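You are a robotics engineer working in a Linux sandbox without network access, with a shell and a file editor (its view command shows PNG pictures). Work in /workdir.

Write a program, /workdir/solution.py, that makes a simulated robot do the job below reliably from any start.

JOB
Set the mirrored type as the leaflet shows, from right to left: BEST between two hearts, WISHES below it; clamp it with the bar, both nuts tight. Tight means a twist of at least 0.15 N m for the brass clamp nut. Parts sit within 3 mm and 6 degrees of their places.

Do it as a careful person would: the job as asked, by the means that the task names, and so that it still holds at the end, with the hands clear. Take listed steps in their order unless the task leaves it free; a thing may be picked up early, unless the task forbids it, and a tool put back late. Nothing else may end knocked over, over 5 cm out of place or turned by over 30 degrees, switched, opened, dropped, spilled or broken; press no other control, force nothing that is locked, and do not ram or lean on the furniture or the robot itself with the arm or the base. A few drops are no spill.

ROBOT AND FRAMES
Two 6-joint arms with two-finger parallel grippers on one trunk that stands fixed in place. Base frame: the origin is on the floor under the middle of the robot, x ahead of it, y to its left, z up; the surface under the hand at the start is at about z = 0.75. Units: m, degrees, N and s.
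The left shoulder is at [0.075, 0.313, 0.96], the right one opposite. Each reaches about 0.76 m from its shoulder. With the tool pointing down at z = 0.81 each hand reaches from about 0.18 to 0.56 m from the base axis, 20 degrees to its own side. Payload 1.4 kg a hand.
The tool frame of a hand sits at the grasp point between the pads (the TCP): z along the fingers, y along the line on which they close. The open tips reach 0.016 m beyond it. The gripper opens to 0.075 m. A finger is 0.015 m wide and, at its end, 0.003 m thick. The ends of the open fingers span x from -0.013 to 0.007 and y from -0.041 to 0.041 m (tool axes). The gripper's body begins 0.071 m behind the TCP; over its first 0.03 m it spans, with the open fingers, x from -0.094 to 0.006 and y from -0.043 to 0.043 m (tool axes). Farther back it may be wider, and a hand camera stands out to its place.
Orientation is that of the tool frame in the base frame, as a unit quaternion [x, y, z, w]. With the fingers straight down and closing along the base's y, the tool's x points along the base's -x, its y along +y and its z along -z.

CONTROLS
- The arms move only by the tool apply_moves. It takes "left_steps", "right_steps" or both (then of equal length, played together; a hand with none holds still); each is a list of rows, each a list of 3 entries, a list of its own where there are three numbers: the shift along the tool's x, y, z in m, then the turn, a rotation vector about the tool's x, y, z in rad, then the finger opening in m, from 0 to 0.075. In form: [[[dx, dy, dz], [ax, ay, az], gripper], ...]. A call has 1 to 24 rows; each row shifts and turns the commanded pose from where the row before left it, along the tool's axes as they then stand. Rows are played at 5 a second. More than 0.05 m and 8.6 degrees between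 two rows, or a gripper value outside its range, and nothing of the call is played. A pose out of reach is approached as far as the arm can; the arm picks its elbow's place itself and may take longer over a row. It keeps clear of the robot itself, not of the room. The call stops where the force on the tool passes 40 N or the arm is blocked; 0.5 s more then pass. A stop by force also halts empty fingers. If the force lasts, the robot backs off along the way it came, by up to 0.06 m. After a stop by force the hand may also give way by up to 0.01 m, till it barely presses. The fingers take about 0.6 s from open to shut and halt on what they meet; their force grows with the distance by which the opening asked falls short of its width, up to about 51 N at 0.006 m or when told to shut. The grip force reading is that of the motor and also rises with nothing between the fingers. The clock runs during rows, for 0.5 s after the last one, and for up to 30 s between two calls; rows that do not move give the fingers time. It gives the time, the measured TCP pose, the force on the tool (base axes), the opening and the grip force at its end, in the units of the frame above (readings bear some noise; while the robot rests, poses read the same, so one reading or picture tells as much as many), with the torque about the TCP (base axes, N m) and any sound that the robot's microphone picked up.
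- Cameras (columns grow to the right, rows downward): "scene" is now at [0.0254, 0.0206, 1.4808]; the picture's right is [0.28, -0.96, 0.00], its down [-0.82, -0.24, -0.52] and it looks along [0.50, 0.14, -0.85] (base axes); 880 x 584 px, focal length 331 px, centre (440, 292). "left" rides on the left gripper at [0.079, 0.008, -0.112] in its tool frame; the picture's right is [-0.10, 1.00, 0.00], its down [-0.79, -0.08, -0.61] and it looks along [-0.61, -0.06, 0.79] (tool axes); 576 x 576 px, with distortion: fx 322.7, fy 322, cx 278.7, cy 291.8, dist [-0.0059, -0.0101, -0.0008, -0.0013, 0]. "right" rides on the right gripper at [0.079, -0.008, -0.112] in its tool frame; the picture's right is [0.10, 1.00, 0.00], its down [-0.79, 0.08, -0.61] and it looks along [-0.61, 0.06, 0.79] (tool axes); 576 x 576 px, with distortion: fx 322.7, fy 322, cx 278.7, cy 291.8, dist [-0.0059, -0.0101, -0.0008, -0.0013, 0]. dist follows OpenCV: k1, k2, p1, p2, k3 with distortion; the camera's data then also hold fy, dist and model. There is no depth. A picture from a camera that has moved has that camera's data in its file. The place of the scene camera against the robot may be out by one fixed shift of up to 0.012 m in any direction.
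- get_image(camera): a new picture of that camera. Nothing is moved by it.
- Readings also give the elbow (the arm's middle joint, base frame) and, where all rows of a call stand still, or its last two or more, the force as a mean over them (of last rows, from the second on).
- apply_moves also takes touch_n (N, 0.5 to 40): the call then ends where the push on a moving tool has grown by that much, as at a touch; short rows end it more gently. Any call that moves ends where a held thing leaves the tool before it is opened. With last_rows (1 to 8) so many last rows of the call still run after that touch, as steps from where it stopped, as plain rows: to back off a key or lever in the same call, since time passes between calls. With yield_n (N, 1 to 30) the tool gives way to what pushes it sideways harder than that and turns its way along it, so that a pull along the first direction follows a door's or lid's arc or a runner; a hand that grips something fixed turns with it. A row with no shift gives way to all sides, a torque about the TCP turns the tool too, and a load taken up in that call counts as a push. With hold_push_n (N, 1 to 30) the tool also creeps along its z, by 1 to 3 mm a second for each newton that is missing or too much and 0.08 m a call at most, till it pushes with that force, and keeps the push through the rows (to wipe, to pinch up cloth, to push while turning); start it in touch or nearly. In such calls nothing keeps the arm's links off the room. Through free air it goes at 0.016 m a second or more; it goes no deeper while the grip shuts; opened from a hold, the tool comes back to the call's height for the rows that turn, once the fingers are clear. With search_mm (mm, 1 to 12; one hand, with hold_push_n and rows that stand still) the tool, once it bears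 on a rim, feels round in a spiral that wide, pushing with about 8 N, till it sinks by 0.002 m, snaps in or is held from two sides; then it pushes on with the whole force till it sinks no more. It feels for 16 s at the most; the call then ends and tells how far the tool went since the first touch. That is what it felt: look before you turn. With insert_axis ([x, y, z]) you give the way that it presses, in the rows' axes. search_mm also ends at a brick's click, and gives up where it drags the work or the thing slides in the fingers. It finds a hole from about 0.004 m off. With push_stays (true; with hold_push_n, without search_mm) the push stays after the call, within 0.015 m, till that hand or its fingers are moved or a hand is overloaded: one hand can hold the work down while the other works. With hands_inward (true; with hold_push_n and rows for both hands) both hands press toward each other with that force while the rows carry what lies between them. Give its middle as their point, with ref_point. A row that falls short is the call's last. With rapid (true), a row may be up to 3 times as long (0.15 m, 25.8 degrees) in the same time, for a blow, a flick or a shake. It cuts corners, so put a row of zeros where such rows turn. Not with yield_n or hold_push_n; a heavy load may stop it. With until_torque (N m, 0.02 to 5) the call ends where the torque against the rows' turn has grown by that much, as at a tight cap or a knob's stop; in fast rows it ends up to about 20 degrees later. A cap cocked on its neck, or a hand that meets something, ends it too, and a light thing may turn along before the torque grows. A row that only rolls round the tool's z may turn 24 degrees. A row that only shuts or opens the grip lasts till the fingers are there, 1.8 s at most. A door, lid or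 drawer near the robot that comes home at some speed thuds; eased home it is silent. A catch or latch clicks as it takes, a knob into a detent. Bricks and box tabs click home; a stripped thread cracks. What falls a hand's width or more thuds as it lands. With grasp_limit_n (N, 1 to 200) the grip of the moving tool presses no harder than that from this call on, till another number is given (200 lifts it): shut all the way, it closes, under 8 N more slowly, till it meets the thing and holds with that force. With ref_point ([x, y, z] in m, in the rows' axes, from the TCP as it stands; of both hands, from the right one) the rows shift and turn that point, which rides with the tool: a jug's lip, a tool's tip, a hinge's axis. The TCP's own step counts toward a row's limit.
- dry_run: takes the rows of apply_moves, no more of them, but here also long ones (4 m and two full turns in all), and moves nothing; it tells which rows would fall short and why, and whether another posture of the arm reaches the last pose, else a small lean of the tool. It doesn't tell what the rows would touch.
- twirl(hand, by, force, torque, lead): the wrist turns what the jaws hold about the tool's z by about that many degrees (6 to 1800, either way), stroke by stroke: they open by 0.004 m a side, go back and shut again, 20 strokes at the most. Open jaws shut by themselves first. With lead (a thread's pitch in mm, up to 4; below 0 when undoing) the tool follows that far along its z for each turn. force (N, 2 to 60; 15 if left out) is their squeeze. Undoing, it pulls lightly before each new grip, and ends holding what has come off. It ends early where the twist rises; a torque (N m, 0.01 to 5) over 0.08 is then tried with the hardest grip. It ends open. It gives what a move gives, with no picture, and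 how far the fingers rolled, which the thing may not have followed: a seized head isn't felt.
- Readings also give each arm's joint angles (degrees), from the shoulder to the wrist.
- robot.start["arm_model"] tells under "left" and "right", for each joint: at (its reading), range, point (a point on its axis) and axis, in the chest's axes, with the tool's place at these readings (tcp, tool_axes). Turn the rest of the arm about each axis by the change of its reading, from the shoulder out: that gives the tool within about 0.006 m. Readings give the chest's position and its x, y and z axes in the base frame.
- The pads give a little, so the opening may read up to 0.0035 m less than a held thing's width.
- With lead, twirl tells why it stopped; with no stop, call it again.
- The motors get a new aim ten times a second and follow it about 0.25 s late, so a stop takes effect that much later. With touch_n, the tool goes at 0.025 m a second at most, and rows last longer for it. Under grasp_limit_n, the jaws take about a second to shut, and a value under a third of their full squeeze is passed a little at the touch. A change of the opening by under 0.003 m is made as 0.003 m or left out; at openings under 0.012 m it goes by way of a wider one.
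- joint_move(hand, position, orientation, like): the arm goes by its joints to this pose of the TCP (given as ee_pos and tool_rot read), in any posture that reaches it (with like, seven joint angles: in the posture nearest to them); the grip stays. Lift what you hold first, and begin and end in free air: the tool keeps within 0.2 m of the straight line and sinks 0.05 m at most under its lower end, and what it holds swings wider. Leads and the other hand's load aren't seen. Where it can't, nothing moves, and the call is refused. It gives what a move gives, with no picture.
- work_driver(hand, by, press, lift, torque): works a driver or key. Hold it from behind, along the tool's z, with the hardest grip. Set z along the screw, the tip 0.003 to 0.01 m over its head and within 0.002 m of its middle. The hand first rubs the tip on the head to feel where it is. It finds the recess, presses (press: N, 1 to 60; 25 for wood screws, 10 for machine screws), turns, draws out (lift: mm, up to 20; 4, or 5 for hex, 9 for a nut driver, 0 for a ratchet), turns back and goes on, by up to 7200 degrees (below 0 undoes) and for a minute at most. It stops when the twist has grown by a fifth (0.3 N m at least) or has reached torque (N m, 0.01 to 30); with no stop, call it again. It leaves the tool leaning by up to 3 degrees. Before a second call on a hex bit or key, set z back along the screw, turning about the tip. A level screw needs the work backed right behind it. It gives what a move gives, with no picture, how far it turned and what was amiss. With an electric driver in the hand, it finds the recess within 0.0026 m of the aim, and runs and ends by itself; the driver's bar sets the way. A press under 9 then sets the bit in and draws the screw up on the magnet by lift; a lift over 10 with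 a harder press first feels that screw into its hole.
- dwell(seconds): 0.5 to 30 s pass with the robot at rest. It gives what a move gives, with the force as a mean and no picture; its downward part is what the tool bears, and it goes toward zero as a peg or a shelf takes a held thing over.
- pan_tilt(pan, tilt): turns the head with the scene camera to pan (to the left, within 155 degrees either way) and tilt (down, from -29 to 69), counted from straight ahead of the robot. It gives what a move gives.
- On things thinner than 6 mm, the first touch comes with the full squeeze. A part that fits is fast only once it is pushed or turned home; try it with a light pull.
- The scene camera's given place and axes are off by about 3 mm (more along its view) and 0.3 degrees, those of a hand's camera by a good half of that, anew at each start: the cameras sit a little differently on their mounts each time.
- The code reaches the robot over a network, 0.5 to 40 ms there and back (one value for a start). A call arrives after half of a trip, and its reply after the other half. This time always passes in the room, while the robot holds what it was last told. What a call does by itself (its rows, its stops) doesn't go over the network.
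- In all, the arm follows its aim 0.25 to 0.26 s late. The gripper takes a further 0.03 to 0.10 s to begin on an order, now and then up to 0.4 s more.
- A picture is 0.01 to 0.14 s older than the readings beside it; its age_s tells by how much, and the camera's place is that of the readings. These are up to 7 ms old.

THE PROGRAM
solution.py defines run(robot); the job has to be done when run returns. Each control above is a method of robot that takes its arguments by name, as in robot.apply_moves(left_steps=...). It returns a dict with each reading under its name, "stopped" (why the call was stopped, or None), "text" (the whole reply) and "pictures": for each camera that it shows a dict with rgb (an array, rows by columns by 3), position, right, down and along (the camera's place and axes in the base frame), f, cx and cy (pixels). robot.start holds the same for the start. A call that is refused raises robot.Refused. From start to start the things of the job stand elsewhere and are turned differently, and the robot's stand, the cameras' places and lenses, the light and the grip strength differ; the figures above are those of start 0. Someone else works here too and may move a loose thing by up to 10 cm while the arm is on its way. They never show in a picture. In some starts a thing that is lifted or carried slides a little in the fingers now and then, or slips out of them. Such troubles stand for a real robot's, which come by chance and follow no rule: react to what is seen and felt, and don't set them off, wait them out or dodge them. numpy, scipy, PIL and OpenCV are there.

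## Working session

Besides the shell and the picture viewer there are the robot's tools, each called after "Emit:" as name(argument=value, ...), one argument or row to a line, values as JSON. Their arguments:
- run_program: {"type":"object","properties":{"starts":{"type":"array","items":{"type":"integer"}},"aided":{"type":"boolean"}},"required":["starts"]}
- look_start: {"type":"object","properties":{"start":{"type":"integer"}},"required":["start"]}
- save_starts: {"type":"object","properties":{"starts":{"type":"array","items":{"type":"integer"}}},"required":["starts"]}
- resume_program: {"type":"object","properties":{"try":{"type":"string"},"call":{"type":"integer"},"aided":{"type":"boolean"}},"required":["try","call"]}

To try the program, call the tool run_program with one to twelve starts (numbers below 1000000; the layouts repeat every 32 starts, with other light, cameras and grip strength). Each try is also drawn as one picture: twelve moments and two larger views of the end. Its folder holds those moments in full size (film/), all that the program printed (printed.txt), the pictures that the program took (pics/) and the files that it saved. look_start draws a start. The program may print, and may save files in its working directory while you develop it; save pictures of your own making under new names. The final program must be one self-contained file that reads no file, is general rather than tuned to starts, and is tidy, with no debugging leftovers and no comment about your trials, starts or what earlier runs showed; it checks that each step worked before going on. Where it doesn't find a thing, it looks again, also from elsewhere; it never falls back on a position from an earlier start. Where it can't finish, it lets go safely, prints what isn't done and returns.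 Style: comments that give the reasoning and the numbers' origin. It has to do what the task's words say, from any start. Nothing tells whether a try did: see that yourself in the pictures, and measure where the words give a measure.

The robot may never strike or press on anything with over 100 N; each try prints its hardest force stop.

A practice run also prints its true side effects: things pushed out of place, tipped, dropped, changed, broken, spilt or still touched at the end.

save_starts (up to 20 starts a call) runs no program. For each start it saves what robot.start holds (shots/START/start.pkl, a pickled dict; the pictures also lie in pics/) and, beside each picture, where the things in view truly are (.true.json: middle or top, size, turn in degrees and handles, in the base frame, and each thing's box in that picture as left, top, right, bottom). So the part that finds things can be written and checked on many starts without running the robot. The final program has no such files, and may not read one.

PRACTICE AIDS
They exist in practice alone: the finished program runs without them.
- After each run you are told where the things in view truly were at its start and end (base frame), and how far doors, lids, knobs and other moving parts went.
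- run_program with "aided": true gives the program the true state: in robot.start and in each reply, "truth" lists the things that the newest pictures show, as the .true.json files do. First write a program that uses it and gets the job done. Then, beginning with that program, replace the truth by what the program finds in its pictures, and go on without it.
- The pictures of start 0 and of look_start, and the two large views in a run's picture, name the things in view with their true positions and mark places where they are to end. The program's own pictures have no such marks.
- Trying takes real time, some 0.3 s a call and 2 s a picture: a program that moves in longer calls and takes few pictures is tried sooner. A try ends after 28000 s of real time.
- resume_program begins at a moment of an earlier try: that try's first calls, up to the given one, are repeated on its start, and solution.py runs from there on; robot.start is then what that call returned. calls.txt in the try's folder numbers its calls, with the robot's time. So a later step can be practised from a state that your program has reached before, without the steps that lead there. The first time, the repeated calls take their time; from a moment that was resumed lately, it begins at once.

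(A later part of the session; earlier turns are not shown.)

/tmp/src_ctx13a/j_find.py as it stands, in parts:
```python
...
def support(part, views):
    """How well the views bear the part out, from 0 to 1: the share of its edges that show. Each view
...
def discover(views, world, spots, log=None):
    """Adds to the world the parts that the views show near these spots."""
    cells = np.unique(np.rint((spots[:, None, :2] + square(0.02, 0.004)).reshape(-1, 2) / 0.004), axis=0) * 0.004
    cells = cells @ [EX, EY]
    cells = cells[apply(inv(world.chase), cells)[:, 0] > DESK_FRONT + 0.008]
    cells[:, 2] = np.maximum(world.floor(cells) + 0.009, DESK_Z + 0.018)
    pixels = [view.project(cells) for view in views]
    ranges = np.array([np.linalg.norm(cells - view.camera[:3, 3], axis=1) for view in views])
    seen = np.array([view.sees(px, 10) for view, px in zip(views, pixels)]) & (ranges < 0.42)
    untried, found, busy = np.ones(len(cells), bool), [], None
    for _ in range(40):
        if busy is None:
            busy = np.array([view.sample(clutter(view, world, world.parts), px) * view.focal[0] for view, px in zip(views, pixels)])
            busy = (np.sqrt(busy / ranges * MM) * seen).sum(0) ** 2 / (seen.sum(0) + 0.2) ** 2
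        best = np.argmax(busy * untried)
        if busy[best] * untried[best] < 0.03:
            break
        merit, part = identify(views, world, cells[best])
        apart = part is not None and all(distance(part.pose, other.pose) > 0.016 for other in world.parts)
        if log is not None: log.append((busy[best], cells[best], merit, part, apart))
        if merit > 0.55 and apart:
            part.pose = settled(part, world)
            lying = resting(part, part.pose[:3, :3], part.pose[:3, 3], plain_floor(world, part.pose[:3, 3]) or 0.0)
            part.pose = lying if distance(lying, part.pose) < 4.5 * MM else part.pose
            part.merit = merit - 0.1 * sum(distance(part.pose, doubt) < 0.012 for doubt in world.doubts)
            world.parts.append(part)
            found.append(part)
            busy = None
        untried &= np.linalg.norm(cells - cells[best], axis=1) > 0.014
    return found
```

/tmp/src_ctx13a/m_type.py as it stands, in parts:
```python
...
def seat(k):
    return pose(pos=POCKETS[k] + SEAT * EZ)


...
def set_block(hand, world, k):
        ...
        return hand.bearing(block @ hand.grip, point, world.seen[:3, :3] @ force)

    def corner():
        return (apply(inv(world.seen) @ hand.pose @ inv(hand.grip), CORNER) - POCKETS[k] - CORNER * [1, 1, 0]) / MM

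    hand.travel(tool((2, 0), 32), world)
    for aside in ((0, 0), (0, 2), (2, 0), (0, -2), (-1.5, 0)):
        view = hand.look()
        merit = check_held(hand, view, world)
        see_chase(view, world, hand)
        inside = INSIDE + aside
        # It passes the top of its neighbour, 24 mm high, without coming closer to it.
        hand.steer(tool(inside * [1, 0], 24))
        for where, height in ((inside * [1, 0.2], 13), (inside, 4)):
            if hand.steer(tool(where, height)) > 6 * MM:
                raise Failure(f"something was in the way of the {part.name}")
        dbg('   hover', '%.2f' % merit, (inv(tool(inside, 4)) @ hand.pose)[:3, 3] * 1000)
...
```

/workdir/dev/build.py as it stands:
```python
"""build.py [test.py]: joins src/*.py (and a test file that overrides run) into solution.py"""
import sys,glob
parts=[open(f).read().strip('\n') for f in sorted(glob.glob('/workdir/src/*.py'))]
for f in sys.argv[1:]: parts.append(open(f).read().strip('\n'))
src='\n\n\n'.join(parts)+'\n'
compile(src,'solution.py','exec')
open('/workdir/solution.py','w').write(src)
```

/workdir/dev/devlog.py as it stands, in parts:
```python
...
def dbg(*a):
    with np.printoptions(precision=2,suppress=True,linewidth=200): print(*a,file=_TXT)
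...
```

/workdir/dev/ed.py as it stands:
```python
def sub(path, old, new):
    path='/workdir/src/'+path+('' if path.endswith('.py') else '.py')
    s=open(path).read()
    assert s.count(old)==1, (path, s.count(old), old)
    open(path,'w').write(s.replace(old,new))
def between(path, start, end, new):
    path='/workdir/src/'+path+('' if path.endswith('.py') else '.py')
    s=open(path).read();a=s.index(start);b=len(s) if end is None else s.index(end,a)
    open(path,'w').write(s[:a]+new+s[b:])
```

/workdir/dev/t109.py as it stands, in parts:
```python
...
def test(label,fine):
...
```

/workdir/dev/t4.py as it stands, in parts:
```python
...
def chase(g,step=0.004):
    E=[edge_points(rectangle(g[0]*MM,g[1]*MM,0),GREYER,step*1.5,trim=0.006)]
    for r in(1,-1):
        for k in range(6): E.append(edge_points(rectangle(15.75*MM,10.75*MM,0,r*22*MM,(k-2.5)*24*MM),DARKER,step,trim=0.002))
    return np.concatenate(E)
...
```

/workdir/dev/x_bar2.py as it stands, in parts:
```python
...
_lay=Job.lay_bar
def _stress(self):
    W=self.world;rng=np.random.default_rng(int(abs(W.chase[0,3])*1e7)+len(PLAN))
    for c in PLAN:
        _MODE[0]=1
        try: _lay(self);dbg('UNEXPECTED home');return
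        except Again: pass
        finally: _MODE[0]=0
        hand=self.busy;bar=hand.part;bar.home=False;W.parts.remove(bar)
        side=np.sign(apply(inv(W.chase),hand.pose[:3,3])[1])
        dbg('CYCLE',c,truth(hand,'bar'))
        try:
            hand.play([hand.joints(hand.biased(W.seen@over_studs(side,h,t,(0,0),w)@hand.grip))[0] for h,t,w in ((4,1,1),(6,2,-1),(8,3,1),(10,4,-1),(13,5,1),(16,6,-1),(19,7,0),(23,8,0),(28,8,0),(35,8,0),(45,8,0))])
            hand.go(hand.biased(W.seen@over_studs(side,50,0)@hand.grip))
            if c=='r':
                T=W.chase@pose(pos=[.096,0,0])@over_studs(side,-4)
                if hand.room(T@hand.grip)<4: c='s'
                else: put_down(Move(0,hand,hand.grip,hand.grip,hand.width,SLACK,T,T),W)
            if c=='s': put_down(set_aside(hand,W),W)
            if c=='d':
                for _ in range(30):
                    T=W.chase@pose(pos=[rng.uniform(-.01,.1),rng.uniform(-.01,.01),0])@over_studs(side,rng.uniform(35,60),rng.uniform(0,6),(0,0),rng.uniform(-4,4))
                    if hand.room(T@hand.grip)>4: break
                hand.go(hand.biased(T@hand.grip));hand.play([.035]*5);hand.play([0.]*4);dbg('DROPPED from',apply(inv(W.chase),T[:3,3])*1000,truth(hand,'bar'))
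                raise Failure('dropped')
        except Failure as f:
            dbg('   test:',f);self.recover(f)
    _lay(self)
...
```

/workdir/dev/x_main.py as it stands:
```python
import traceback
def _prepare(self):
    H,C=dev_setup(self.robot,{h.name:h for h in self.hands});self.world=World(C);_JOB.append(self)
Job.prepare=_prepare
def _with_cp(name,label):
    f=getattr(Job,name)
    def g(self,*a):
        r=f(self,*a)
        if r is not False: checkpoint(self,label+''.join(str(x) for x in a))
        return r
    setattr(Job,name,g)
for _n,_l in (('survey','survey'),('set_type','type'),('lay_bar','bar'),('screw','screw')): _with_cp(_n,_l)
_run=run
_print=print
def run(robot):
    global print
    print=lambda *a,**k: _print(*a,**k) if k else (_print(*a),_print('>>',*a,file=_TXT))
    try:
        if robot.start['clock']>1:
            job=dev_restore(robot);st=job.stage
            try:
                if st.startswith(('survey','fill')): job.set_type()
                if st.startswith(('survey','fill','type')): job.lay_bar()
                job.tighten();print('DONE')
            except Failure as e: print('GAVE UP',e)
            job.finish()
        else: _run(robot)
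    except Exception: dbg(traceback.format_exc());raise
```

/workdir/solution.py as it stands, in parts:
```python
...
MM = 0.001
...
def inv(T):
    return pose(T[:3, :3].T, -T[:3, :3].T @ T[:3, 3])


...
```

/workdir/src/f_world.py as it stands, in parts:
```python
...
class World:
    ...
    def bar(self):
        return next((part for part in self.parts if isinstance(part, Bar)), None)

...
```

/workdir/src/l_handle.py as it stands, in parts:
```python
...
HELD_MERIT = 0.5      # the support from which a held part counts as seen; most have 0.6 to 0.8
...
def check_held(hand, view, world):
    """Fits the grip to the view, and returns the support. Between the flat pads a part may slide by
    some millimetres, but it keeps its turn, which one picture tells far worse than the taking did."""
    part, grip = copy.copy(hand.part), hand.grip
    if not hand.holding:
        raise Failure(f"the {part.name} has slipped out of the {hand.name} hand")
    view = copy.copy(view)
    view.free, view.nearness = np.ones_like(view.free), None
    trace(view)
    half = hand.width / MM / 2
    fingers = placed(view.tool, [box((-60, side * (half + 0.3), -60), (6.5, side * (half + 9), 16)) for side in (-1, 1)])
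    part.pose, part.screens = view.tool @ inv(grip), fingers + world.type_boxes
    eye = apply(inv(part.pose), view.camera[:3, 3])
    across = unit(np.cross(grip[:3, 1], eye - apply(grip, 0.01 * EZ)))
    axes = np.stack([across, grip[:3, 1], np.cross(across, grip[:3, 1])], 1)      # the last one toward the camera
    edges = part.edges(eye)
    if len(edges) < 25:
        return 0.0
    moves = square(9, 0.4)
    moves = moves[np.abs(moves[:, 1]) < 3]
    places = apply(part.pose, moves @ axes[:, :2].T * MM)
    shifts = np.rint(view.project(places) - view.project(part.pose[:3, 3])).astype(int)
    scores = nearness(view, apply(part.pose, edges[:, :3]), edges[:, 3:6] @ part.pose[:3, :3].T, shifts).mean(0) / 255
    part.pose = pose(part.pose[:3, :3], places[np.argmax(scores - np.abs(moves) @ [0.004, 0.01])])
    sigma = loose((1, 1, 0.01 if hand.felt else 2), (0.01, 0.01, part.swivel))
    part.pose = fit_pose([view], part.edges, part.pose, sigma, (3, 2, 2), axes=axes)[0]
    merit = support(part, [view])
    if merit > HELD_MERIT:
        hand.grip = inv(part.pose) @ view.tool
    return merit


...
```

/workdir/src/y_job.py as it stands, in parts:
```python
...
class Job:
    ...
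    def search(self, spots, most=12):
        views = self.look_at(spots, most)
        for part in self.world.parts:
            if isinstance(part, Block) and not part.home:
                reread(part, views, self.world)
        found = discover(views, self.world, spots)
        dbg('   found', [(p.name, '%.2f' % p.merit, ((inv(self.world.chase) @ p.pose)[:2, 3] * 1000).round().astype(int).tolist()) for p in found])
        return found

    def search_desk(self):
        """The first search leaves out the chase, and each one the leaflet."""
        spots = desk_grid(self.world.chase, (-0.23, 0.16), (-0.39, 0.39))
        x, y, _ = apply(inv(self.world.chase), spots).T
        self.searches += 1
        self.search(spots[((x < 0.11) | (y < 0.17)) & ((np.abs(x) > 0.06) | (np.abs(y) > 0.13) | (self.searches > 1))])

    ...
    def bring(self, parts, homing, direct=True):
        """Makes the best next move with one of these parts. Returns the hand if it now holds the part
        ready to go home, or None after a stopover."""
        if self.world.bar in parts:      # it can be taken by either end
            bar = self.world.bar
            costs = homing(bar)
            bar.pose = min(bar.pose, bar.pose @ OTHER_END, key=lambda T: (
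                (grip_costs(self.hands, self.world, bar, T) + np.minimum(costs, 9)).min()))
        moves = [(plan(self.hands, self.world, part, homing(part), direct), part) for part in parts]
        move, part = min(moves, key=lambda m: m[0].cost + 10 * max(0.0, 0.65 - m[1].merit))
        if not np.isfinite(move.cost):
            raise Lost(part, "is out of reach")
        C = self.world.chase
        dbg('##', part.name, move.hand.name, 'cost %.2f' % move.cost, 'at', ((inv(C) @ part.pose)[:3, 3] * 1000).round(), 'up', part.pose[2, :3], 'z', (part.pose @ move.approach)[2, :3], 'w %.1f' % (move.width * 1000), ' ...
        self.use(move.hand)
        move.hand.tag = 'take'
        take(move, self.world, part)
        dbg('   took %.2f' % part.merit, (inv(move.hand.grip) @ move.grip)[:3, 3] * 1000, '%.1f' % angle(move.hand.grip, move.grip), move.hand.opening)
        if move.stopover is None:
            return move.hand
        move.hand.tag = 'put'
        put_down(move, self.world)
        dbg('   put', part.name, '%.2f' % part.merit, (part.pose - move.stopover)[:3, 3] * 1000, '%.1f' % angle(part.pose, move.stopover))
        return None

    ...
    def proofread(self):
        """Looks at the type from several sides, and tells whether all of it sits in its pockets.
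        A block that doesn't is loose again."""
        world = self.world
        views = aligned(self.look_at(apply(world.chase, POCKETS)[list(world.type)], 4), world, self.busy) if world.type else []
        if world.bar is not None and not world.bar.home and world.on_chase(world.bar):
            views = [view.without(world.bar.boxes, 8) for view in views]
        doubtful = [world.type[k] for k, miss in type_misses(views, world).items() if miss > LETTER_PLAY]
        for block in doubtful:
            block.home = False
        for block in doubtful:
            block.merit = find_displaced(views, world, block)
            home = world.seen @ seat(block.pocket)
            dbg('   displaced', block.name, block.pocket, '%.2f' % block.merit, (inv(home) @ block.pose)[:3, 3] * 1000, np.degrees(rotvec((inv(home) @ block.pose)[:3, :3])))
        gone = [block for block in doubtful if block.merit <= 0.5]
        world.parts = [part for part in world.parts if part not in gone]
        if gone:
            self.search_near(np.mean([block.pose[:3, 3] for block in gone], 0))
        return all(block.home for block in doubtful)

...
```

Emit:
resume_program(
  try="036_start83",
  call=719,
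  aided=true,
)

```text
start 83: the program ran to its end; ended at 1117 s after 114 calls; force stops 0; side effects: none; picture: runs/039_start83/film.png
truly, at the start (base frame, m): heart type block middle [0.444, 0.264, 0.774], turned -134.0 degrees; letter b type block middle [0.596, -0.172, 0.774], turned 32.0 degrees; letter e type block middle [0.549, 0.223, 0.774], turned 21.0 degrees; letter s type block middle [0.537, -0.179, 0.774], turned 53.0 degrees; heart type block middle [0.603, -0.243, 0.774], turned 159.0 degrees; letter w type block middle [0.463, 0.342, 0.76], turned 68.0 degrees; letter i type block middle [0.395, -0.179, 0.765], turned 172.0 degrees; letter s type block middle [0.531, -0.376, 0.764], turned 6.0 degrees; letter h type block middle [0.458, -0.321, 0.774], turned 141.0 degrees; letter e type block middle [0.599, 0.17, 0.774], turned -90.0 degrees; letter s type block middle [0.419, 0.206, 0.76], turned 170.0 degrees; clamp bar middle [0.601, -0.01, 0.771], turned -90.0 degrees; brass clamp nut middle [0.577, -0.352, 0.762], turned -4.0 degrees; brass clamp nut middle [0.379, -0.284, 0.755], turned -105.0 degrees; letter n type block middle [0.479, 0.17, 0.774], turned -90.0 degrees; letter f type block middle [0.539, 0.17, 0.774], turned -90.0 degrees
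truly, at the end (base frame, m): heart type block middle [0.526, 0.051, 0.78], turned -90.0 degrees; letter b type block middle [0.526, -0.045, 0.78], turned -91.0 degrees; letter e type block middle [0.526, -0.021, 0.78], turned -91.0 degrees; letter s type block middle [0.526, 0.003, 0.78], turned -91.0 degrees; letter t type block middle [0.526, 0.027, 0.78], turned -90.0 degrees; heart type block middle [0.526, -0.069, 0.78], turned -90.0 degrees; letter w type block middle [0.482, -0.069, 0.78], turned -89.0 degrees; letter i type block middle [0.482, -0.045, 0.78], turned -89.0 degrees; letter s type block middle [0.482, -0.021, 0.78], turned -90.0 degrees; letter h type block middle [0.482, 0.003, 0.78], turned -90.0 degrees; letter e type block middle [0.482, 0.027, 0.78], turned -90.0 degrees; letter s type block middle [0.482, 0.051, 0.78], turned -90.0 degrees; clamp bar middle [0.504, -0.009, 0.777], turned -90.0 degrees; brass clamp nut middle [0.577, -0.352, 0.762], turned -4.0 degrees; brass clamp nut middle [0.379, -0.284, 0.755], turned -105.0 degrees; letter a type block middle [0.539, 0.28, 0.774], turned -90.0 degrees
DONE
```

```bash
cd /workdir && grep -v "   chase\|   hover\|   held" runs/039_start83/dev.txt | cut -c1-230 | head -80
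```

```text
restored /workdir/runs/036_start83/cp_type.pkl
## bar right cost 2.21 at [ 97. -91.   1.] up [-0.  0.  1.] z [ 0.49  0.14 -0.86] w 19.2 home t=944
   reached [-2.11 -0.62  1.51]
   took 0.86 [ 2.93  0.52 -3.36] 0.2 0.019
   land [ 0.61  1.43 15.37] [-0.33 -0.78 46.17] [-8.2   0.51  0.21] 0.019 [([-1, 0, 31], 9, -90.0)]
   level [0.48 2.95 6.96] [ 0.47  2.72 16.94] [-2.65 -0.79  0.02] 0.0186 [([0, 0, 21], 9, -90.0)]
   press [0.04 2.98 7.27] [ 0.58  2.94 11.05] [-1.   -0.31 -0.14] 0.0186 [([-1, 1, 19], 8, -90.0)]
CYCLE d [([-1, 1, 19], 8, -90.0)]
DROPPED from [ 88.04 -85.87  44.21] [([84, 11, 0], 0, -90.0)]
   test: dropped
   bar 0.86 [ 84.68 104.45   0.51] [-0.01  1.   -0.  ] [-0.  0.  1.] [([84, 11, 0], 0, -90.0)]
   bar check 0.86 [ 84.55 120.44  -3.55  86.42 -95.55  -2.85] [([84, 11, 0], 0, -90.0)]
## bar right cost 2.11 at [ 86. -80.   1.] up [-0.  0.  1.] z [ 0.49  0.14 -0.86] w 19.2 home t=1007
   reached [ 0.47 -0.47  0.05]
   took 0.86 [ 0.35  0.35 -2.48] 0.2 0.0186
   land [ 0.21  1.49 17.77] [-0.76 -0.66 48.18] [-8.09  0.32  0.23] 0.0186 [([-2, -1, 35], 11, -90.0)]
   level [0.13 3.17 4.56] [-0.81  3.11  9.7 ] [-1.36 -0.07  0.25] 0.0186 [([-1, 1, 9], 7, -90.0)]
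   press [-0.08  2.55  4.21] [-0.51  2.54  6.3 ] [-0.56  0.25  0.11] 0.0186 [([-1, 1, 8], 7, -90.0)]
CYCLE d [([-1, 1, 8], 7, -90.0)]
DROPPED from [ -9.46 -90.1   43.61] [([-1, 1, 6], 0, -90.0)]
   test: dropped
   bar 0.78 [-0.59 93.52  6.78] [ 0.    1.   -0.01] [-0.05  0.01  1.  ] [([-1, 1, 6], 0, -90.0)]
   bar check 0.78 [  -0.38  109.49    2.65   -0.49 -106.5     4.5 ] [([-1, 1, 6], 0, -90.0)]
   misses 0:0.8 1:0.3 2:0.4 3:0.4 4:0.6 5:0.5 6:0.3 7:0.8 8:0.2 9:0.3 10:0.4 11:0.3
   found []
CHECKPOINT bar t=1114.0
UNEXPECTED home
>> DONE
```

```bash
cd /workdir && python3 - <<'E'
s=open('dev/x_bar2.py').read()
s=s.replace("try: _lay(self);dbg('UNEXPECTED home');return\n","try: _lay(self);dbg('UNEXPECTED home');W.bar.home=False;continue\n")
s=s.replace("rng.uniform(-.01,.1),rng.uniform(-.01,.01)","rng.choice([-.04,-.025,-.012,.015,.03,.05]),rng.uniform(-.015,.015)").replace("rng.uniform(-4,4)","rng.uniform(-7,7)")
open('dev/x_bar2.py','w').write(s)
E
echo "ddddddd nonuts" > dev/bar_plan.txt; python3 dev/build.py dev/devlog.py dev/x_main.py dev/x_bar2.py
```

```text
(no output)
```

Emit:
resume_program(
  try="036_start83",
  call=719,
  aided=true,
)

```text
start 83: the program ran to its end; ended at 2514 s after 977 calls; force stops 0; side effects: none; picture: runs/040_start83/film.png
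truly, at the start (base frame, m): heart type block middle [0.444, 0.264, 0.774], turned -134.0 degrees; letter b type block middle [0.596, -0.172, 0.774], turned 32.0 degrees; letter e type block middle [0.549, 0.223, 0.774], turned 21.0 degrees; letter s type block middle [0.537, -0.179, 0.774], turned 53.0 degrees; heart type block middle [0.603, -0.243, 0.774], turned 159.0 degrees; letter w type block middle [0.463, 0.342, 0.76], turned 68.0 degrees; letter i type block middle [0.395, -0.179, 0.765], turned 172.0 degrees; letter s type block middle [0.531, -0.376, 0.764], turned 6.0 degrees; letter h type block middle [0.458, -0.321, 0.774], turned 141.0 degrees; letter e type block middle [0.599, 0.17, 0.774], turned -90.0 degrees; letter s type block middle [0.419, 0.206, 0.76], turned 170.0 degrees; clamp bar middle [0.601, -0.01, 0.771], turned -90.0 degrees; brass clamp nut middle [0.577, -0.352, 0.762], turned -4.0 degrees; brass clamp nut middle [0.379, -0.284, 0.755], turned -105.0 degrees; letter n type block middle [0.479, 0.17, 0.774], turned -90.0 degrees; letter f type block middle [0.539, 0.17, 0.774], turned -90.0 degrees
truly, at the end (base frame, m): heart type block middle [0.526, 0.051, 0.78], turned -89.0 degrees; letter b type block middle [0.526, -0.045, 0.78], turned -90.0 degrees; letter e type block middle [0.526, -0.021, 0.78], turned -89.0 degrees; letter s type block middle [0.526, 0.003, 0.78], turned -89.0 degrees; letter t type block middle [0.526, 0.027, 0.78], turned -89.0 degrees; heart type block middle [0.526, -0.069, 0.78], turned -89.0 degrees; letter w type block middle [0.482, -0.069, 0.78], turned -90.0 degrees; letter i type block middle [0.482, -0.045, 0.78], turned -90.0 degrees; letter s type block middle [0.482, -0.021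, 0.78], turned -90.0 degrees; letter h type block middle [0.482, 0.003, 0.78], turned -90.0 degrees; letter e type block middle [0.482, 0.027, 0.78], turned -90.0 degrees; letter s type block middle [0.482, 0.051, 0.78], turned -90.0 degrees; clamp bar middle [0.572, -0.02, 0.769], turned 86.0 degrees; brass clamp nut middle [0.577, -0.352, 0.762], turned -4.0 degrees; brass clamp nut middle [0.379, -0.284, 0.755], turned -105.0 degrees; letter a type block middle [0.539, 0.28, 0.774], turned -90.0 degrees
GAVE UP the bar is out of reach
```

```bash
cd /workdir && grep -v "   chase\|   hover\|   held\|reached" runs/040_start83/dev.txt | cut -c1-200 | head -150
```

```text
restored /workdir/runs/036_start83/cp_type.pkl
## bar right cost 2.21 at [ 97. -91.   1.] up [-0.  0.  1.] z [ 0.49  0.14 -0.86] w 19.2 home t=944
   took 0.86 [ 2.11  0.5  -1.81] 0.1 0.0194
   land [ 0.75 -0.14 13.25] [ 0.67 -2.25 43.39] [-8.02  0.08  0.02] 0.019 [([-1, 0, 28], 9, -90.0)]
   level [0.2  0.89 5.42] [-0.28  0.78 12.46] [-1.87  0.11  0.12] 0.019 [([-1, 1, 10], 3, -90.0)]
   press [0.4  0.64 5.34] [0.15 0.62 8.35] [-0.8   0.37  0.06] 0.019 [([-1, 1, 8], 2, -90.0)]
CYCLE d [([-1, 1, 8], 2, -90.0)]
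DROPPED from [  15.72 -103.79   64.74] [([18, -4, 28], 0, -84.0)]
   test: dropped
   bar 0.81 [ 9.48 87.85 28.87] [-0.11  0.99  0.01] [-0.06 -0.01  1.  ] [([18, -4, 28], 0, -84.0)]
   bar check 0.81 [   7.92  103.81   24.99   32.46 -110.79   23.54] [([18, -4, 28], 0, -84.0)]
   misses 6:0.3 7:0.4 8:0.3 9:0.3 10:0.4 11:0.3
   found []
## bar left cost 2.14 at [ 9. 88. 29.] up [0.06 0.01 1.  ] z [-0.17  0.06 -0.98] w 19.2 ('stop', array([-150.,  332.]), array([0., 0., 1.])) t=1048
   took 0.85 [-0.68 -0.15  0.79] 0.2 0.0182
   put bar 0.89 [-0.09 -1.89  0.61] 0.0
   misses 0:0.7 1:0.2 2:0.2 3:0.3 4:0.3 5:0.8 6:0.2 7:0.4 8:0.3 9:0.4 10:0.4 11:0.3
CHECKPOINT type t=1096.1
## bar left cost 2.43 at [-150.  330.  -16.] up [-0. -0.  1.] z [ 0.34  0.   -0.94] w 19.2 home t=1096
   took 0.87 [ 0.33 -0.43 -0.56] 0.2 0.0186
   land [ 0.4   0.08 14.78] [ 0.64  2.25 45.33] [-8.13 -0.1   0.07] 0.0186 [([-1, 2, 32], 8, -90.0)]
   level [-0.57 -0.89  2.07] [-1.41 -0.81  8.06] [-1.59  0.22 -0.23] 0.0186 [([-2, 1, 8], 2, -90.0)]
   press [-0.39 -0.5   1.68] [-0.79 -0.47  5.1 ] [-0.91  0.4  -0.11] 0.0186 [([-1, 1, 7], 2, -90.0)]
CYCLE d [([-1, 1, 7], 2, -90.0)]
DROPPED from [50.17 85.76 49.26] [([65, -7, -8], 0, -90.0)]
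   test: dropped
   bar 0.79 [66.73 84.   -7.84] [ 0.02  1.   -0.  ] [0. 0. 1.] [([65, -7, -8], 0, -90.0)]
   bar check 0.79 [  66.95   99.99  -11.87   63.93 -115.99  -11.42] [([65, -7, -8], 0, -90.0)]
## bar left cost 5.07 at [67. 84. -8.] up [-0. -0.  1.] z [ 0.18 -0.07 -0.98] w 19.2 home t=1160
   opening 0.0
   FAIL: the bar isn't where it should be
   bar 0.79 [ 64.59 -99.53  -8.05] [-0.03 -1.    0.  ] [0. 0. 1.] [([66, -7, -8], 0, -91.0)]
   bar check 0.79 [  64.1  -115.52  -12.04   70.78  100.38  -12.16] [([66, -7, -8], 0, -91.0)]
## bar left cost 4.64 at [70. 84. -8.] up [-0. -0.  1.] z [ 0.   -0.14 -0.99] w 19.2 ('stop', array([-150.,  332.]), array([0., 0., 1.])) t=1206
   opening 0.0
   FAIL: the bar isn't where it should be
   bar 0.83 [67.95 84.59 -7.55] [ 0.02  1.   -0.  ] [-0.  0.  1.] [([65, -7, -8], 0, -91.0)]
   bar check 0.83 [  68.27  100.57  -11.61   63.94 -115.38  -10.79] [([65, -7, -8], 0, -91.0)]
## bar left cost 5.05 at [68. 85. -8.] up [ 0. -0.  1.] z [ 0.18 -0.07 -0.98] w 19.2 home t=1254
   took 0.83 [-0.22 -0.47  0.55] 0.0 0.0182
   land [-0.48  0.05 19.63] [-0.07  2.34 50.99] [-8.35  0.03  0.11] 0.0182 [([-2, 1, 38], 7, -90.0)]
   land [ 0.52  1.53 12.49] [ 0.75  3.47 41.41] [-7.7   0.19  0.05] 0.0182 [([-1, 2, 29], 6, -90.0)]
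   level [-0.16  1.23  0.84] [-0.18  1.25  3.92] [-0.82  0.76 -0.01] 0.0182 [([-1, 2, 6], 0, -90.0)]
   press [0.06 2.08 0.06] [-0.05  2.09 -0.31] [ 0.1   0.83 -0.03] 0.0182 [([-1, 1, 6], 0, -90.0)]
CYCLE d [([-1, 1, 6], 0, -90.0)]
DROPPED from [28.88 80.69 50.94] [([21, -21, 28], 0, -95.0)]
   test: dropped
   bar 0.81 [  12.65 -111.84   30.92] [-0.09 -1.    0.  ] [-0.02  0.01  1.  ] [([21, -21, 28], 0, -95.0)]
   bar check 0.81 [  11.33 -127.8    26.99   29.92   87.39   26.08] [([21, -21, 28], 0, -95.0)]
   misses 6:0.3 7:0.7 8:0.2 9:0.3 10:0.3 11:0.3
   found []
## bar right cost 2.25 at [  13. -112.   31.] up [-0.02  0.    1.  ] z [-0.34 -0.02 -0.94] w 19.2 ('stop', array([-150.,  148.]), array([ 0., -0.,  1.])) t=1368
   took 0.83 [-0.12  0.24  1.08] 0.4 0.0182
   put bar 0.88 [ 1.25  4.88 -0.79] 0.2
   misses 0:0.7 1:0.2 2:0.4 3:0.2 4:0.4 5:0.8 6:0.3 7:0.3 8:0.2 9:0.3 10:0.2 11:0.3
CHECKPOINT type t=1410.7
## bar left cost 2.89 at [-149.  153.  -18.] up [-0. -0.  1.] z [ 0.34  0.   -0.94] w 19.2 home t=1410
   took 0.87 [ 2.42 -0.33 -0.26] 0.4 0.0186
   land [ 0.22 -0.93 14.64] [ 1.31  1.31 45.61] [-8.24 -0.17  0.3 ] 0.0186 [([0, 2, 33], 9, 91.0)]
   level [-0.41 -1.79  5.28] [ 0.17 -1.7  11.7 ] [-1.7   0.2   0.15] 0.0186 [([0, 3, 27], 11, 91.0)]
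   press [-0.63 -1.36  4.45] [ 0.43 -1.33  7.98] [-0.94  0.3   0.28] 0.0186 [([1, 3, 27], 11, 91.0)]
CYCLE d [([1, 3, 27], 11, 91.0)]
DROPPED from [49.68 78.16 52.4 ] [([66, -15, -8], 180, 91.0)]
   test: dropped
   bar 0.80 [66.33 79.57 -7.68] [-0.  1. -0.] [-0.  0.  1.] [([66, -15, -8], 180, 91.0)]
   bar check 0.80 [  66.26   95.56  -11.74   67.14 -120.44  -11.  ] [([66, -15, -8], 180, 91.0)]
## bar left cost 4.59 at [66. 80. -8.] up [ 0. -0.  1.] z [ 0.35 -0.   -0.94] w 19.2 home t=1475
   took 0.87 [-1.09 -0.49  0.32] 0.4 0.0186
   land [-0.25 -0.38 13.97] [-0.59  1.73 44.09] [-8.02  0.21 -0.11] 0.0186 [([-2, 2, 33], 172, 90.0)]
   level [-0.89 -1.25  0.63] [-0.84 -1.22  4.25] [-0.96  0.13  0.01] 0.0186 [([-1, 2, 7], 178, 90.0)]
   press [-1.4  -0.94  0.2 ] [-1.39 -0.93  1.93] [-0.46  0.61 -0.  ] 0.0186 [([-1, 1, 7], 178, 90.0)]
CYCLE d [([-1, 1, 7], 178, 90.0)]
DROPPED from [48.07 93.93 60.32] [([71, -12, -2], 90, 88.0)]
   test: dropped
   bar 0.60 [  73.06 -105.35   -8.19] [-0.03 -1.    0.  ] [0. 0. 1.] [([71, -12, -2], 90, 88.0)]
   bar 0.57 [  75.16 -104.84   -8.19] [-0.03 -1.    0.  ] [0. 0. 1.] [([71, -12, -2], 90, 88.0)]
   bar 0.59 [  74.68 -105.06   -8.2 ] [-0.03 -1.    0.  ] [0. 0. 1.] [([71, -12, -2], 90, 88.0)]
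   bar check 0.60 [  72.57 -121.35  -12.17   79.29   94.54  -12.52] [([71, -12, -2], 90, 88.0)]
## bar left cost 5.20 at [79. 79. -8.] up [ 0. -0.  1.] z [ 0.17 -0.14 -0.97] w 19.2 ('stop', array([-150.,  332.]), array([0., 0., 1.])) t=1600
   opening 0.0076
   FAIL: the bar isn't where it should be
   bar 0.60 [  73.8  -105.43   -8.06] [-0.03 -1.    0.  ] [-0.  0.  1.] [([71, -12, -2], 90, 88.0)]
   bar check 0.60 [  73.35 -121.43  -12.04   79.39   94.49  -12.33] [([71, -12, -2], 90, 88.0)]
## bar left cost 5.66 at [79. 78. -8.] up [ 0. -0.  1.] z [ 0.17 -0.14 -0.97] w 19.2 ('stop', array([-150.,  332.]), array([0., 0., 1.])) t=1647
   opening 0.0076
   FAIL: the bar isn't where it should be
   bar 0.52 [  71.29 -104.56  -17.07] [-0.05 -1.    0.  ] [0. 0. 1.] [([70, -12, -2], 90, 88.0)]
   bar 0.60 [  73.42 -105.84   -8.33] [-0.04 -1.    0.  ] [0. 0. 1.] [([70, -12, -2], 90, 88.0)]
   bar 0.54 [  64.55 -104.25   -0.08] [-0.03 -1.    0.  ] [0. 0. 1.] [([70, -12, -2], 90, 88.0)]
   bar check 0.60 [  72.88 -121.84  -12.3    80.21   94.03  -12.81] [([70, -12, -2], 90, 88.0)]
## bar left cost 6.33 at [80. 78. -9.] up [ 0. -0.  1.] z [ 0.   -0.14 -0.99] w 19.2 ('stop', array([-150.,  332.]), array([0., 0., 1.])) t=1759
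   opening 0.0076
   FAIL: the bar isn't where it should be
   bar 0.52 [  59.97 -101.91    4.74] [-0.08 -1.    0.03] [-0.11  0.03  0.99] [([69, -11, -2], 90, 87.0)]
   bar 0.53 [  64.77 -102.29    0.16] [-0.06 -1.   -0.  ] [-0. -0.  1.] [([69, -11, -2], 90, 87.0)]
   bar 0.52 [  64.38 -100.21    0.14] [-0.06 -1.   -0.  ] [-0. -0.  1.] [([69, -11, -2], 90, 87.0)]
   bar check 0.53 [  63.86 -118.26   -3.86   76.07   97.39   -3.59] [([69, -11, -2], 90, 87.0)]
## bar left cost 3.15 at [75. 81.  0.] up [0. 0. 1.] z [-0.17  0.21 -0.96] w 19.2 home t=1874
   opening 0.0076
   FAIL: the bar isn't where it should be
   bar 0.49 [  63.64 -103.09    0.08] [-0.07 -1.   -0.  ] [-0. -0.  1.] [([69, -11, -2], 90, 87.0)]
   bar 0.53 [  63.39 -102.92    0.11] [-0.06 -1.   -0.  ] [-0. -0.  1.] [([69, -11, -2], 90, 87.0)]
   bar 0.63 [  69.16 -104.68  -11.79] [-0.06 -1.    0.  ] [0. 0. 1.] [([69, -11, -2], 90, 87.0)]
   bar check 0.63 [  68.26 -120.66  -15.74   80.44   94.99  -16.31] [([69, -11, -2], 90, 87.0)]
   FAIL: the bar is out of reach
   bar 0.55 [  77.56 -104.25  -16.94] [-0.06 -1.   -0.  ] [-0. -0.  1.] [([69, -11, -2], 90, 87.0)]
   bar 0.53 [  65.01 -102.      0.1 ] [-0.06 -1.   -0.  ] [-0. -0.  1.] [([69, -11, -2], 90, 87.0)]
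   bar 0.51 [  64.43 -102.83    0.18] [-0.06 -1.   -0.  ] [-0. -0.  1.] [([69, -11, -2], 90, 87.0)]
   bar check 0.55 [  76.65 -120.22  -20.95   88.88   95.43  -20.86] [([69, -11, -2], 90, 87.0)]
   misses 0:1.0 1:0.3 2:0.3 3:0.4 4:0.4 5:0.8 6:0.2 7:0.7 8:0.2 9:0.4 10:0.3 11:0.2
   found []
   FAIL: the bar is out of reach
   bar 0.53 [  63.78 -102.41    0.1 ] [-0.05 -1.   -0.  ] [-0. -0.  1.] [([69, -11, -2], 90, 87.0)]
   bar 0.49 [  63.61 -101.62    0.11] [-0.07 -1.   -0.  ] [-0. -0.  1.] [([69, -11, -2], 90, 87.0)]
   bar 0.54 [  64.97 -104.82   -0.08] [-0.06 -1.   -0.  ] [-0. -0.  1.] [([69, -11, -2], 90, 87.0)]
   bar check 0.54 [  64.02 -120.79   -4.09   76.79   94.83   -4.05] [([69, -11, -2], 90, 87.0)]
   misses 0:0.7 1:0.3 2:0.3 3:0.5 4:0.4 5:0.8 6:0.3 7:0.7 8:0.2 9:0.4 10:0.3 11:0.3
   found []
## bar left cost 3.63 at [76. 79. -0.] up [0. 0. 1.] z [-0.64  0.07 -0.76] w 19.2 ('stop', array([-150.,  212.]), array([0., 0., 1.])) t=2269
   opening 0.0072
   FAIL: the bar isn't where it should be
   bar 0.56 [  65.8  -105.52  -16.85] [-0.08 -1.   -0.  ] [-0. -0.  1.] [([67, -10, -2], 90, 86.0)]
   bar 0.59 [  65.95 -102.55  -12.94] [-0.07 -1.    0.  ] [-0.  0.  1.] [([67, -10, -2], 90, 86.0)]
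   bar 0.58 [  66.36 -105.25  -13.98] [-0.06 -1.   -0.01] [ 0.11 -0.01  0.99] [([67, -10, -2], 90, 86.0)]
   bar check 0.59 [  64.89 -118.52  -16.92   79.4    96.99  -17.2 ] [([67, -10, -2], 90, 86.0)]
   FAIL: the bar is out of reach
   bar 0.58 [  65.31 -102.25  -11.79] [-0.07 -1.    0.  ] [0.01 0.   1.  ] [([67, -10, -2], 90, 86.0)]
   bar 0.56 [  64.83 -101.9   -10.1 ] [-0.08 -1.    0.03] [0.02 0.02 1.  ] [([67, -10, -2], 90, 86.0)]
   bar 0.55 [  65.05 -105.3   -16.9 ] [-0.07 -1.   -0.  ] [-0. -0.  1.] [([67, -10, -2], 90, 86.0)]
   bar check 0.58 [  64.16 -118.22  -15.73   79.38   97.24  -16.56] [([67, -10, -2], 90, 86.0)]
   misses 0:0.7 1:0.2 2:0.3 3:0.4 4:0.5 5:0.8 6:0.2 7:0.7 8:0.3 9:0.4 10:0.2 11:0.2
   found []
>> GAVE UP the bar is out of reach
```

```bash
cd /workdir
cat dev/build.py; grep -n "dbg(\|note(\|note_(\|checkpoint(\|\.tag\b\|log\b\|truth" src/*.py | cut -c1-150
```

```text
"""build.py [test.py]: joins src/*.py (and a test file that overrides run) into solution.py"""
import sys,glob
parts=[open(f).read().strip('\n') for f in sorted(glob.glob('/workdir/src/*.py'))]
for f in sys.argv[1:]: parts.append(open(f).read().strip('\n'))
src='\n\n\n'.join(parts)+'\n'
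compile(src,'solution.py','exec')
open('/workdir/solution.py','w').write(src)
src/c_vision.py:23:        return np.log(self.smooth) @ MIX
src/e_parts.py:57:    warmth:       the least log(red / blue) that it shows under any light;
src/g_hand.py:173:                dbg('   STOP', why, self.reply[self.name + '_ft_torque'], '' if why else self.reply['text'][250:700])
src/j_find.py:103:    light = np.log(view.sample(view.smooth[..., 1], view.project(apply(T, spokes + (square(4.2 * MM, 0.7 * MM) @ [EX, EY])[:, None, 
src/j_find.py:113:        dbg('   relief %.1f' % relief(T, view), eye[2] > 0, nut.evidence)
src/j_find.py:114:        nut.pose = nut.pose @ nut.weigh(np.sign(eye[2]) * np.clip(3 * np.log(3.5 / relief(T, view)), -4, 4))
src/j_find.py:216:        dbg('   reread', block.name, trial.name)
src/j_find.py:223:    return np.median([np.percentile(np.log(view.sample(view.smooth, view.project(inner))) @ MIX[:, 1], 60) for view in views])
src/j_find.py:254:        warm = np.log(view.smooth[top]) @ MIX[:, 1]
src/j_find.py:266:def discover(views, world, spots, log=None):
src/j_find.py:285:        if log is not None: log.append((busy[best], cells[best], merit, part, apart))
src/l_handle.py:67:    dbg('   reached', off[:3, 3] * 1000)
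src/l_handle.py:75:        dbg('   foot; again', off[:3, 3] * 1000)
src/l_handle.py:78:        dbg('   opening', hand.opening)
src/l_handle.py:128:        dbg('   felt', over)
src/m_type.py:75:    dbg('   chase', (T - world.chase)[:3, 3] * 1000, '%.2f' % share, count, len(fits))
src/m_type.py:103:    dbg('   misses', ' '.join('%d:%.1f' % m for m in misses.items()))
src/m_type.py:178:        dbg('   hover', '%.2f' % merit, (inv(tool(inside, 4)) @ hand.pose)[:3, 3] * 1000)
src/m_type.py:179:        note(hand, 'above', world.seen, k)
src/m_type.py:181:        note(hand, 'land', world.seen, k)
src/m_type.py:184:            note(hand, 'corner', world.seen, k)
src/m_type.py:186:            note(hand, 'press', world.seen, k)
src/m_type.py:191:            dbg('   verdict', '%.1f' % corner()[2], off, '%.1f %.2f' % (np.hypot(*off[:2]), merit))
src/n_bar.py:95:    def note_(tag):
src/n_bar.py:97:        dbg('   ' + tag, (apply(rel, NEAR_HOLE) - [0, side * STUD_Y, 0]) * 1000, (apply(rel @ OTHER_END, NEAR_HOLE) + [0, side * STUD_
src/n_bar.py:106:        dbg('   held', check_held(hand, view, world))
src/n_bar.py:109:        note_('hover')
src/n_bar.py:111:        note_('land')
src/n_bar.py:118:            note_('level')
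src/n_bar.py:120:            note_('press')
src/o_nuts.py:47:    dbg('   first stroke', first, length, costs.min())
src/o_nuts.py:58:    def note_(tag):
src/o_nuts.py:60:        dbg('   ' + tag, (rel[:3, 3] - [0, side * STUD_Y, 0]) * 1000, rel[:3, 2], '%.1f' % heading(rel[:3, 0]), hand.opening, hand.re
src/o_nuts.py:69:        dbg('   held', check_held(hand, view, world))
src/o_nuts.py:72:        note_('hover')
src/o_nuts.py:74:        note_('land')
src/o_nuts.py:78:            note_('forth')
src/o_nuts.py:86:        note_('pull')
src/o_nuts.py:97:        dbg('   aim', aside, missed[-1])
src/o_nuts.py:119:    dbg('   see nut', ['%.2f' % n.merit for n in nuts], '%.1f' % nut.height, nut.pose[2, :3], nut.home)
src/o_nuts.py:150:        note_('shut %d %.1f' % (_, above * 1000))
src/o_nuts.py:160:    def note_(tag):
src/o_nuts.py:162:        dbg('   ' + tag, '%.1f' % -heading(rel[:3, 0]), rel[:3, 3] * 1000 - [0, nut.side * 108, 0], 'dq6 %.2f' % np.degrees(hand.q -
src/o_nuts.py:183:            note_('stroke %d %.2f' % (stroke, nut.height - PITCH * turn / 360))
src/o_nuts.py:192:    note_('end')
src/y_job.py:49:                    hand.tag = 'survey'
src/y_job.py:61:        dbg('   found', [(p.name, '%.2f' % p.merit, ((inv(self.world.chase) @ p.pose)[:2, 3] * 1000).round().astype(int).tolist()) for
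src/y_job.py:102:            dbg('   bar %.2f' % bars[-1].merit, (inv(self.world.chase) @ bars[-1].pose)[:3, 3] * 1000, bars[-1].pose[:3, 1], bars[-1]
src/y_job.py:112:        dbg('   bar check %.2f' % bar.merit, holes.ravel(), truth(self.busy, 'bar'))
src/y_job.py:155:                dbg('   changed:', changed)
src/y_job.py:161:                    dbg('   FAIL:', failure)
src/y_job.py:182:        dbg('##', part.name, move.hand.name, 'cost %.2f' % move.cost, 'at', ((inv(C) @ part.pose)[:3, 3] * 1000).round(), 'up', part.
src/y_job.py:184:        move.hand.tag = 'take'
src/y_job.py:186:        dbg('   took %.2f' % part.merit, (inv(move.hand.grip) @ move.grip)[:3, 3] * 1000, '%.1f' % angle(move.hand.grip, move.grip), 
src/y_job.py:189:        move.hand.tag = 'put'
src/y_job.py:191:        dbg('   put', part.name, '%.2f' % part.merit, (part.pose - move.stopover)[:3, 3] * 1000, '%.1f' % angle(part.pose, move.stopo
src/y_job.py:228:            hand.tag = 'set%d' % k
src/y_job.py:231:            hand.tag = 'proof'
src/y_job.py:234:            dbg('   SET', k, truth_of(hand, self.world.chase, k))
src/y_job.py:237:            checkpoint(self, 'fill%d' % k)
src/y_job.py:253:            dbg('   displaced', block.name, block.pocket, '%.2f' % block.merit, (inv(home) @ block.pose)[:3, 3] * 1000, np.degrees(ro
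src/y_job.py:272:                hand.tag = 'bar'
src/y_job.py:305:                hand.tag = 'nut'
src/y_job.py:310:            dbg('## turn', side, hand.name, length, grip[:3, 2], grip[:3, 3] * 1000, 't=%d' % max(h.reply['clock'] for h in self.hand
src/y_job.py:312:            hand.tag = 'turn'
```

```bash
cd /workdir && cp -r src /tmp/src_ctx14a && grep -n "discover" dev/t94.py; python3 - <<'E'
import sys;sys.path.insert(0,'dev')
from ed import *
sub('j_find.py','def discover(views, world, spots, log=None):','def discover(views, world, spots):')
sub('j_find.py',"        if log is not None: log.append((busy[best], cells[best], merit, part, apart))\n",'')
sub('j_find.py',"    untried, found, busy = np.ones(len(cells), bool), [], None","    untried, busy = np.ones(len(cells), bool), None")
sub('j_find.py',"            found.append(part)\n","            dbg('   found', part.name, '%.2f' % part.merit, ((inv(world.chase) @ part.pose)[:3, 3] * 1000).round())\n")
sub('j_find.py',"> 0.014\n    return found\n","> 0.014\n")
between('y_job.py',"        found = discover(views, self.world, spots)","    def search_desk","        discover(views, self.world, spots)\n\n")
sub('n_bar.py',"dbg('   held', check_held(hand, view, world))","check_held(hand, view, world)")
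sub('o_nuts.py',"dbg('   held', check_held(hand, view, world))","check_held(hand, view, world)")
sub('l_handle.py','''    """Fits the grip to the view, and returns the support. Between the flat pads a part may slide by
    some millimetres, but it keeps its turn, which one picture tells far worse than the taking did."""''','''    """Fits the grip to the view. Between the flat pads a part may slide by some millimetres, but it
    keeps its turn, which one picture tells far worse than the taking did."""''')
sub('l_handle.py',"    if len(edges) < 25:\n        return 0.0\n","    if len(edges) < 25:\n        return\n")
sub('l_handle.py','''    merit = support(part, [view])
    if merit > HELD_MERIT:
        hand.grip = inv(part.pose) @ view.tool
    return merit
''','''    dbg('   held %.2f' % support(part, [view]), (inv(grip) @ inv(part.pose) @ view.tool)[:3, 3] * 1000)
    if support(part, [view]) > HELD_MERIT:
        hand.grip = inv(part.pose) @ view.tool
''')
s=open('src/m_type.py').read()
s=s.replace("merit = check_held(hand, view, world)","check_held(hand, view, world)").replace("dbg('   hover', '%.2f' % merit, ","dbg('   hover', ").replace("'%.1f %.2f' % (np.hypot(*off[:2]), merit)","'%.1f' % np.hypot(*off[:2])")
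open('src/m_type.py','w').write(s)
sub('y_job.py',"        C = self.world.chase\n","        C = self.world.chase  # dev\n")
sub('y_job.py',"            home = world.seen @ seat(block.pocket)\n","            home = world.seen @ seat(block.pocket)  # dev\n")
E
cat > src/0_doc.py <<'E'
"""Sets the mirrored type in the chase, lays the clamp bar over it and tightens both nuts.

The head's camera finds the chase. The arms' readings are some degrees off, so each arm is first
calibrated on pictures of the chase. The parts are found by fitting edge models to the hand cameras'
pictures, and each is looked at again before it is gripped, while it is held and after it is put down.
The arms are soft, which is put to use: blocks, bar and nuts are led home by a few newtons.

Lengths are in metres unless they are multiplied by MM; angles are in degrees, joints in radians.
"""
E
cat > dev/build.py <<'E'
"""build.py [test.py ...]: joins src/*.py (and test files) into solution.py; without test files the dev hooks are stripped"""
import sys,glob,re
parts=[open(f).read().strip('\n') for f in sorted(glob.glob('/workdir/src/*.py'))]
parts[:2]=[parts[0]+'\n'+parts[1]]
src='\n\n\n'.join(parts)+'\n'
if sys.argv[1:]: src+='\n\n'+'\n\n\n'.join(open(f).read().strip('\n') for f in sys.argv[1:])+'\n'
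else:
    src=re.sub(r'(?m)^    def note_\(tag\):\n(?:        .*\n)+\n','',src)
    src=re.sub(r'(?m)^ +(?:(?:dbg|note_?|checkpoint)\(.*|[\w.]*hand\.tag = .*|.*  # dev)\n','',src)
    assert not re.search(r'dbg|note_?\(|checkpoint|\.tag\b|truth',src)
compile(src,'solution.py','exec')
open('/workdir/solution.py','w').write(src)
E
cat > dev/lint.py <<'E'
import ast,sys,re,builtins
src=open('/workdir/solution.py').read();tree=ast.parse(src)
loads=[n.id for n in ast.walk(tree) if isinstance(n,ast.Name) and isinstance(n.ctx,ast.Load)]+[n.attr for n in ast.walk(tree) if isinstance(n,ast.Attribute) and isinstance(n.ctx,ast.Load)]
stores={n.id for n in ast.walk(tree) if isinstance(n,ast.Name) and isinstance(n.ctx,ast.Store)}|{n.name for n in ast.walk(tree) if isinstance(n,(ast.FunctionDef,ast.ClassDef))}|{n.arg for n in ast.walk(tree) if isinstance(n,ast.arg)}|{n.name for n in ast.walk(tree) if isinstance(n,ast.ExceptHandler)}|{a.asname or a.name for n in ast.walk(tree) if isinstance(n,(ast.Import,ast.ImportFrom)) for a in n.names}
print('undefined',{n.id for n in ast.walk(tree) if isinstance(n,ast.Name) and n.id not in stores and not hasattr(builtins,n.id)})
print('unused',{s for s in stores if s and s not in loads},{n.attr for n in ast.walk(tree) if isinstance(n,ast.Attribute) and isinstance(n.ctx,ast.Store) and n.attr not in loads})
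for f in ast.walk(tree):
    if isinstance(f,ast.FunctionDef):
        L={n.id for n in ast.walk(f) if isinstance(n,ast.Name) and isinstance(n.ctx,ast.Load)}
        S={n.id for n in ast.walk(f) if isinstance(n,ast.Name) and isinstance(n.ctx,ast.Store)}|{a.arg for a in f.args.args}
        u=S-L-{'_','self','cls'}
        if u: print(f.name,u)
print('long',[(i+1,len(l)) for i,l in enumerate(src.split('\n')) if len(l)>135], len(src.split('\n')))
E
python3 dev/build.py && python3 dev/lint.py; grep -n -i "trial\b\|start [0-9]\|earlier\|layout" solution.py | head -20
```

```text
17:    t0=time.time();f=discover(V,W,sp);t0=time.time()-t0
1322:    views, trial = showing(views, block.pose[:3, 3]), copy.copy(block)
1323:    trial.glyph, trial.evidence = None, 0.0
1326:    if len(views) > 1 and refine(trial, views) > 0.55 and trial.glyph not in (None, block.glyph):
1327:        dbg('   reread', block.name, trial.name)
1328:        block.pose, block.glyph, block.evidence = settled(trial, world), trial.glyph, trial.evidence
1619:        trial = copy.copy(part)
1620:        trial.pose = start
1622:        trials.append((refine(trial, [view], loose(3 - 2.2 * np.abs(start[2, :3]), 2 + 4 * np.abs(start[2, :3]))), trial))
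1623:    merit, trial = max(trials, key=lambda t: t[0])
1625:        part.pose, part.glyph, part.evidence, part.merit = settled(trial, world), trial.glyph, trial.evidence, merit
1892:        trial = copy.copy(block)
1893:        trial.pose, trial.screens = start, world.type_boxes
1894:        trial.pose = fit_pose(views, trial.edges, start, sigma, (4, 3, 2))[0]
1895:        glyph, _, _, weight = read_letter(trial.pose, views)
1897:        trials.append((same * (support(trial, views) + (0 if trials else 0.06)), trial.pose))
1898:    merit, T = max(trials, key=lambda trial: trial[0])Traceback (most recent call last):
  File "/workdir/dev/build.py", line 11, in <module>
    compile(src,'solution.py','exec')
    ~~~~~~~^^^^^^^^^^^^^^^^^^^^^^^^^^
  File "solution.py", line 2409
    bar.home = holes[:, 2].max() < BAR_SEAT + 8 and np.abs(np.abs(holes[:, :2]) - [0, STUD_Y / MM]).max() < 5
        ^^^^^^
IndentationError: expected an indented block after 'except' statement on line 2408
```

```bash
cd /workdir && python3 - <<'E'
import sys;sys.path.insert(0,'dev')
from ed import *
sub('y_job.py',"                dbg('   changed:', changed)\n","                print(f\"Planning anew: {changed}.\")\n")
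sub('y_job.py',"                    dbg('   FAIL:', failure)\n","                    dbg('   FAIL:', failure)\n                    print(f\"Trying again: {failure}.\")\n")
E
sed -i 's/t0=time.time();f=discover(V,W,sp);/t0=time.time();discover(V,W,sp);f=W.parts;/' dev/t94.py; sed -n 10,22p dev/t94.py
python3 dev/build.py && python3 dev/lint.py; cat dev/sum.sh
```

```text
    off=np.append(C[:2,3]-CH[np.argmin(np.linalg.norm(CH-C[:2,3],axis=1))],0);TR=[]
    for t in [t for r in R for t in r['truth'] or []]:
        if 'size' in t and ('block' in t['name'] or 'nut' in t['name']):
            t=dict(t);t['p']=np.array(t['centre'])+off;t['short']=t['name'].replace(' type block','').replace('letter ','').replace('brass clamp ','')
            if not any(np.linalg.norm(u['p']-t['p'])<.004 for u in TR): TR.append(t)
    V=[mkview(r) for r in R];W=World(C);W.parts.append(Bar(bar[0][1]))
    sp=desk_grid(C,(-.23,.16),(-.39,.39));x,y,_=apply(inv(C),sp).T;sp=sp[((x<.11)|(y<.17))&((abs(x)>.06)|(abs(y)>.13))]
    t0=time.time();discover(V,W,sp);f=W.parts;t0=time.time()-t0
    false=[(p.name,'%.2f'%p.merit) for p in f if min(np.linalg.norm(t['p']-p.pose[:3,3]) for t in TR)>.008]
    missed=[t['short'] for t in TR if min(np.linalg.norm(t['p']-p.pose[:3,3]) for p in f)>.008]
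    bad=[];read=0
    for p in f:
        t=min(TR,key=lambda t:np.linalg.norm(t['p']-p.pose[:3,3]))
undefined set()
unused {'run', '_', 'wrap'} set()
shift_scores {'local'}
long [(1211, 139), (1222, 141), (1459, 143), (1518, 138), (1880, 140), (2000, 146)] 2598
#!/bin/sh
# sum.sh RUNPREFIX : counts per start
for d in /workdir/runs/$1*; do f=$d/dev.txt; echo "$(basename $d) moves $(grep -c '^##' $f) tries $(grep -c verdict $f) set $(grep -c SET $f) changed $(grep -c changed $f) fail $(grep -c FAIL $f) $(tail -1 $f | cut -c1-80)"; done
```

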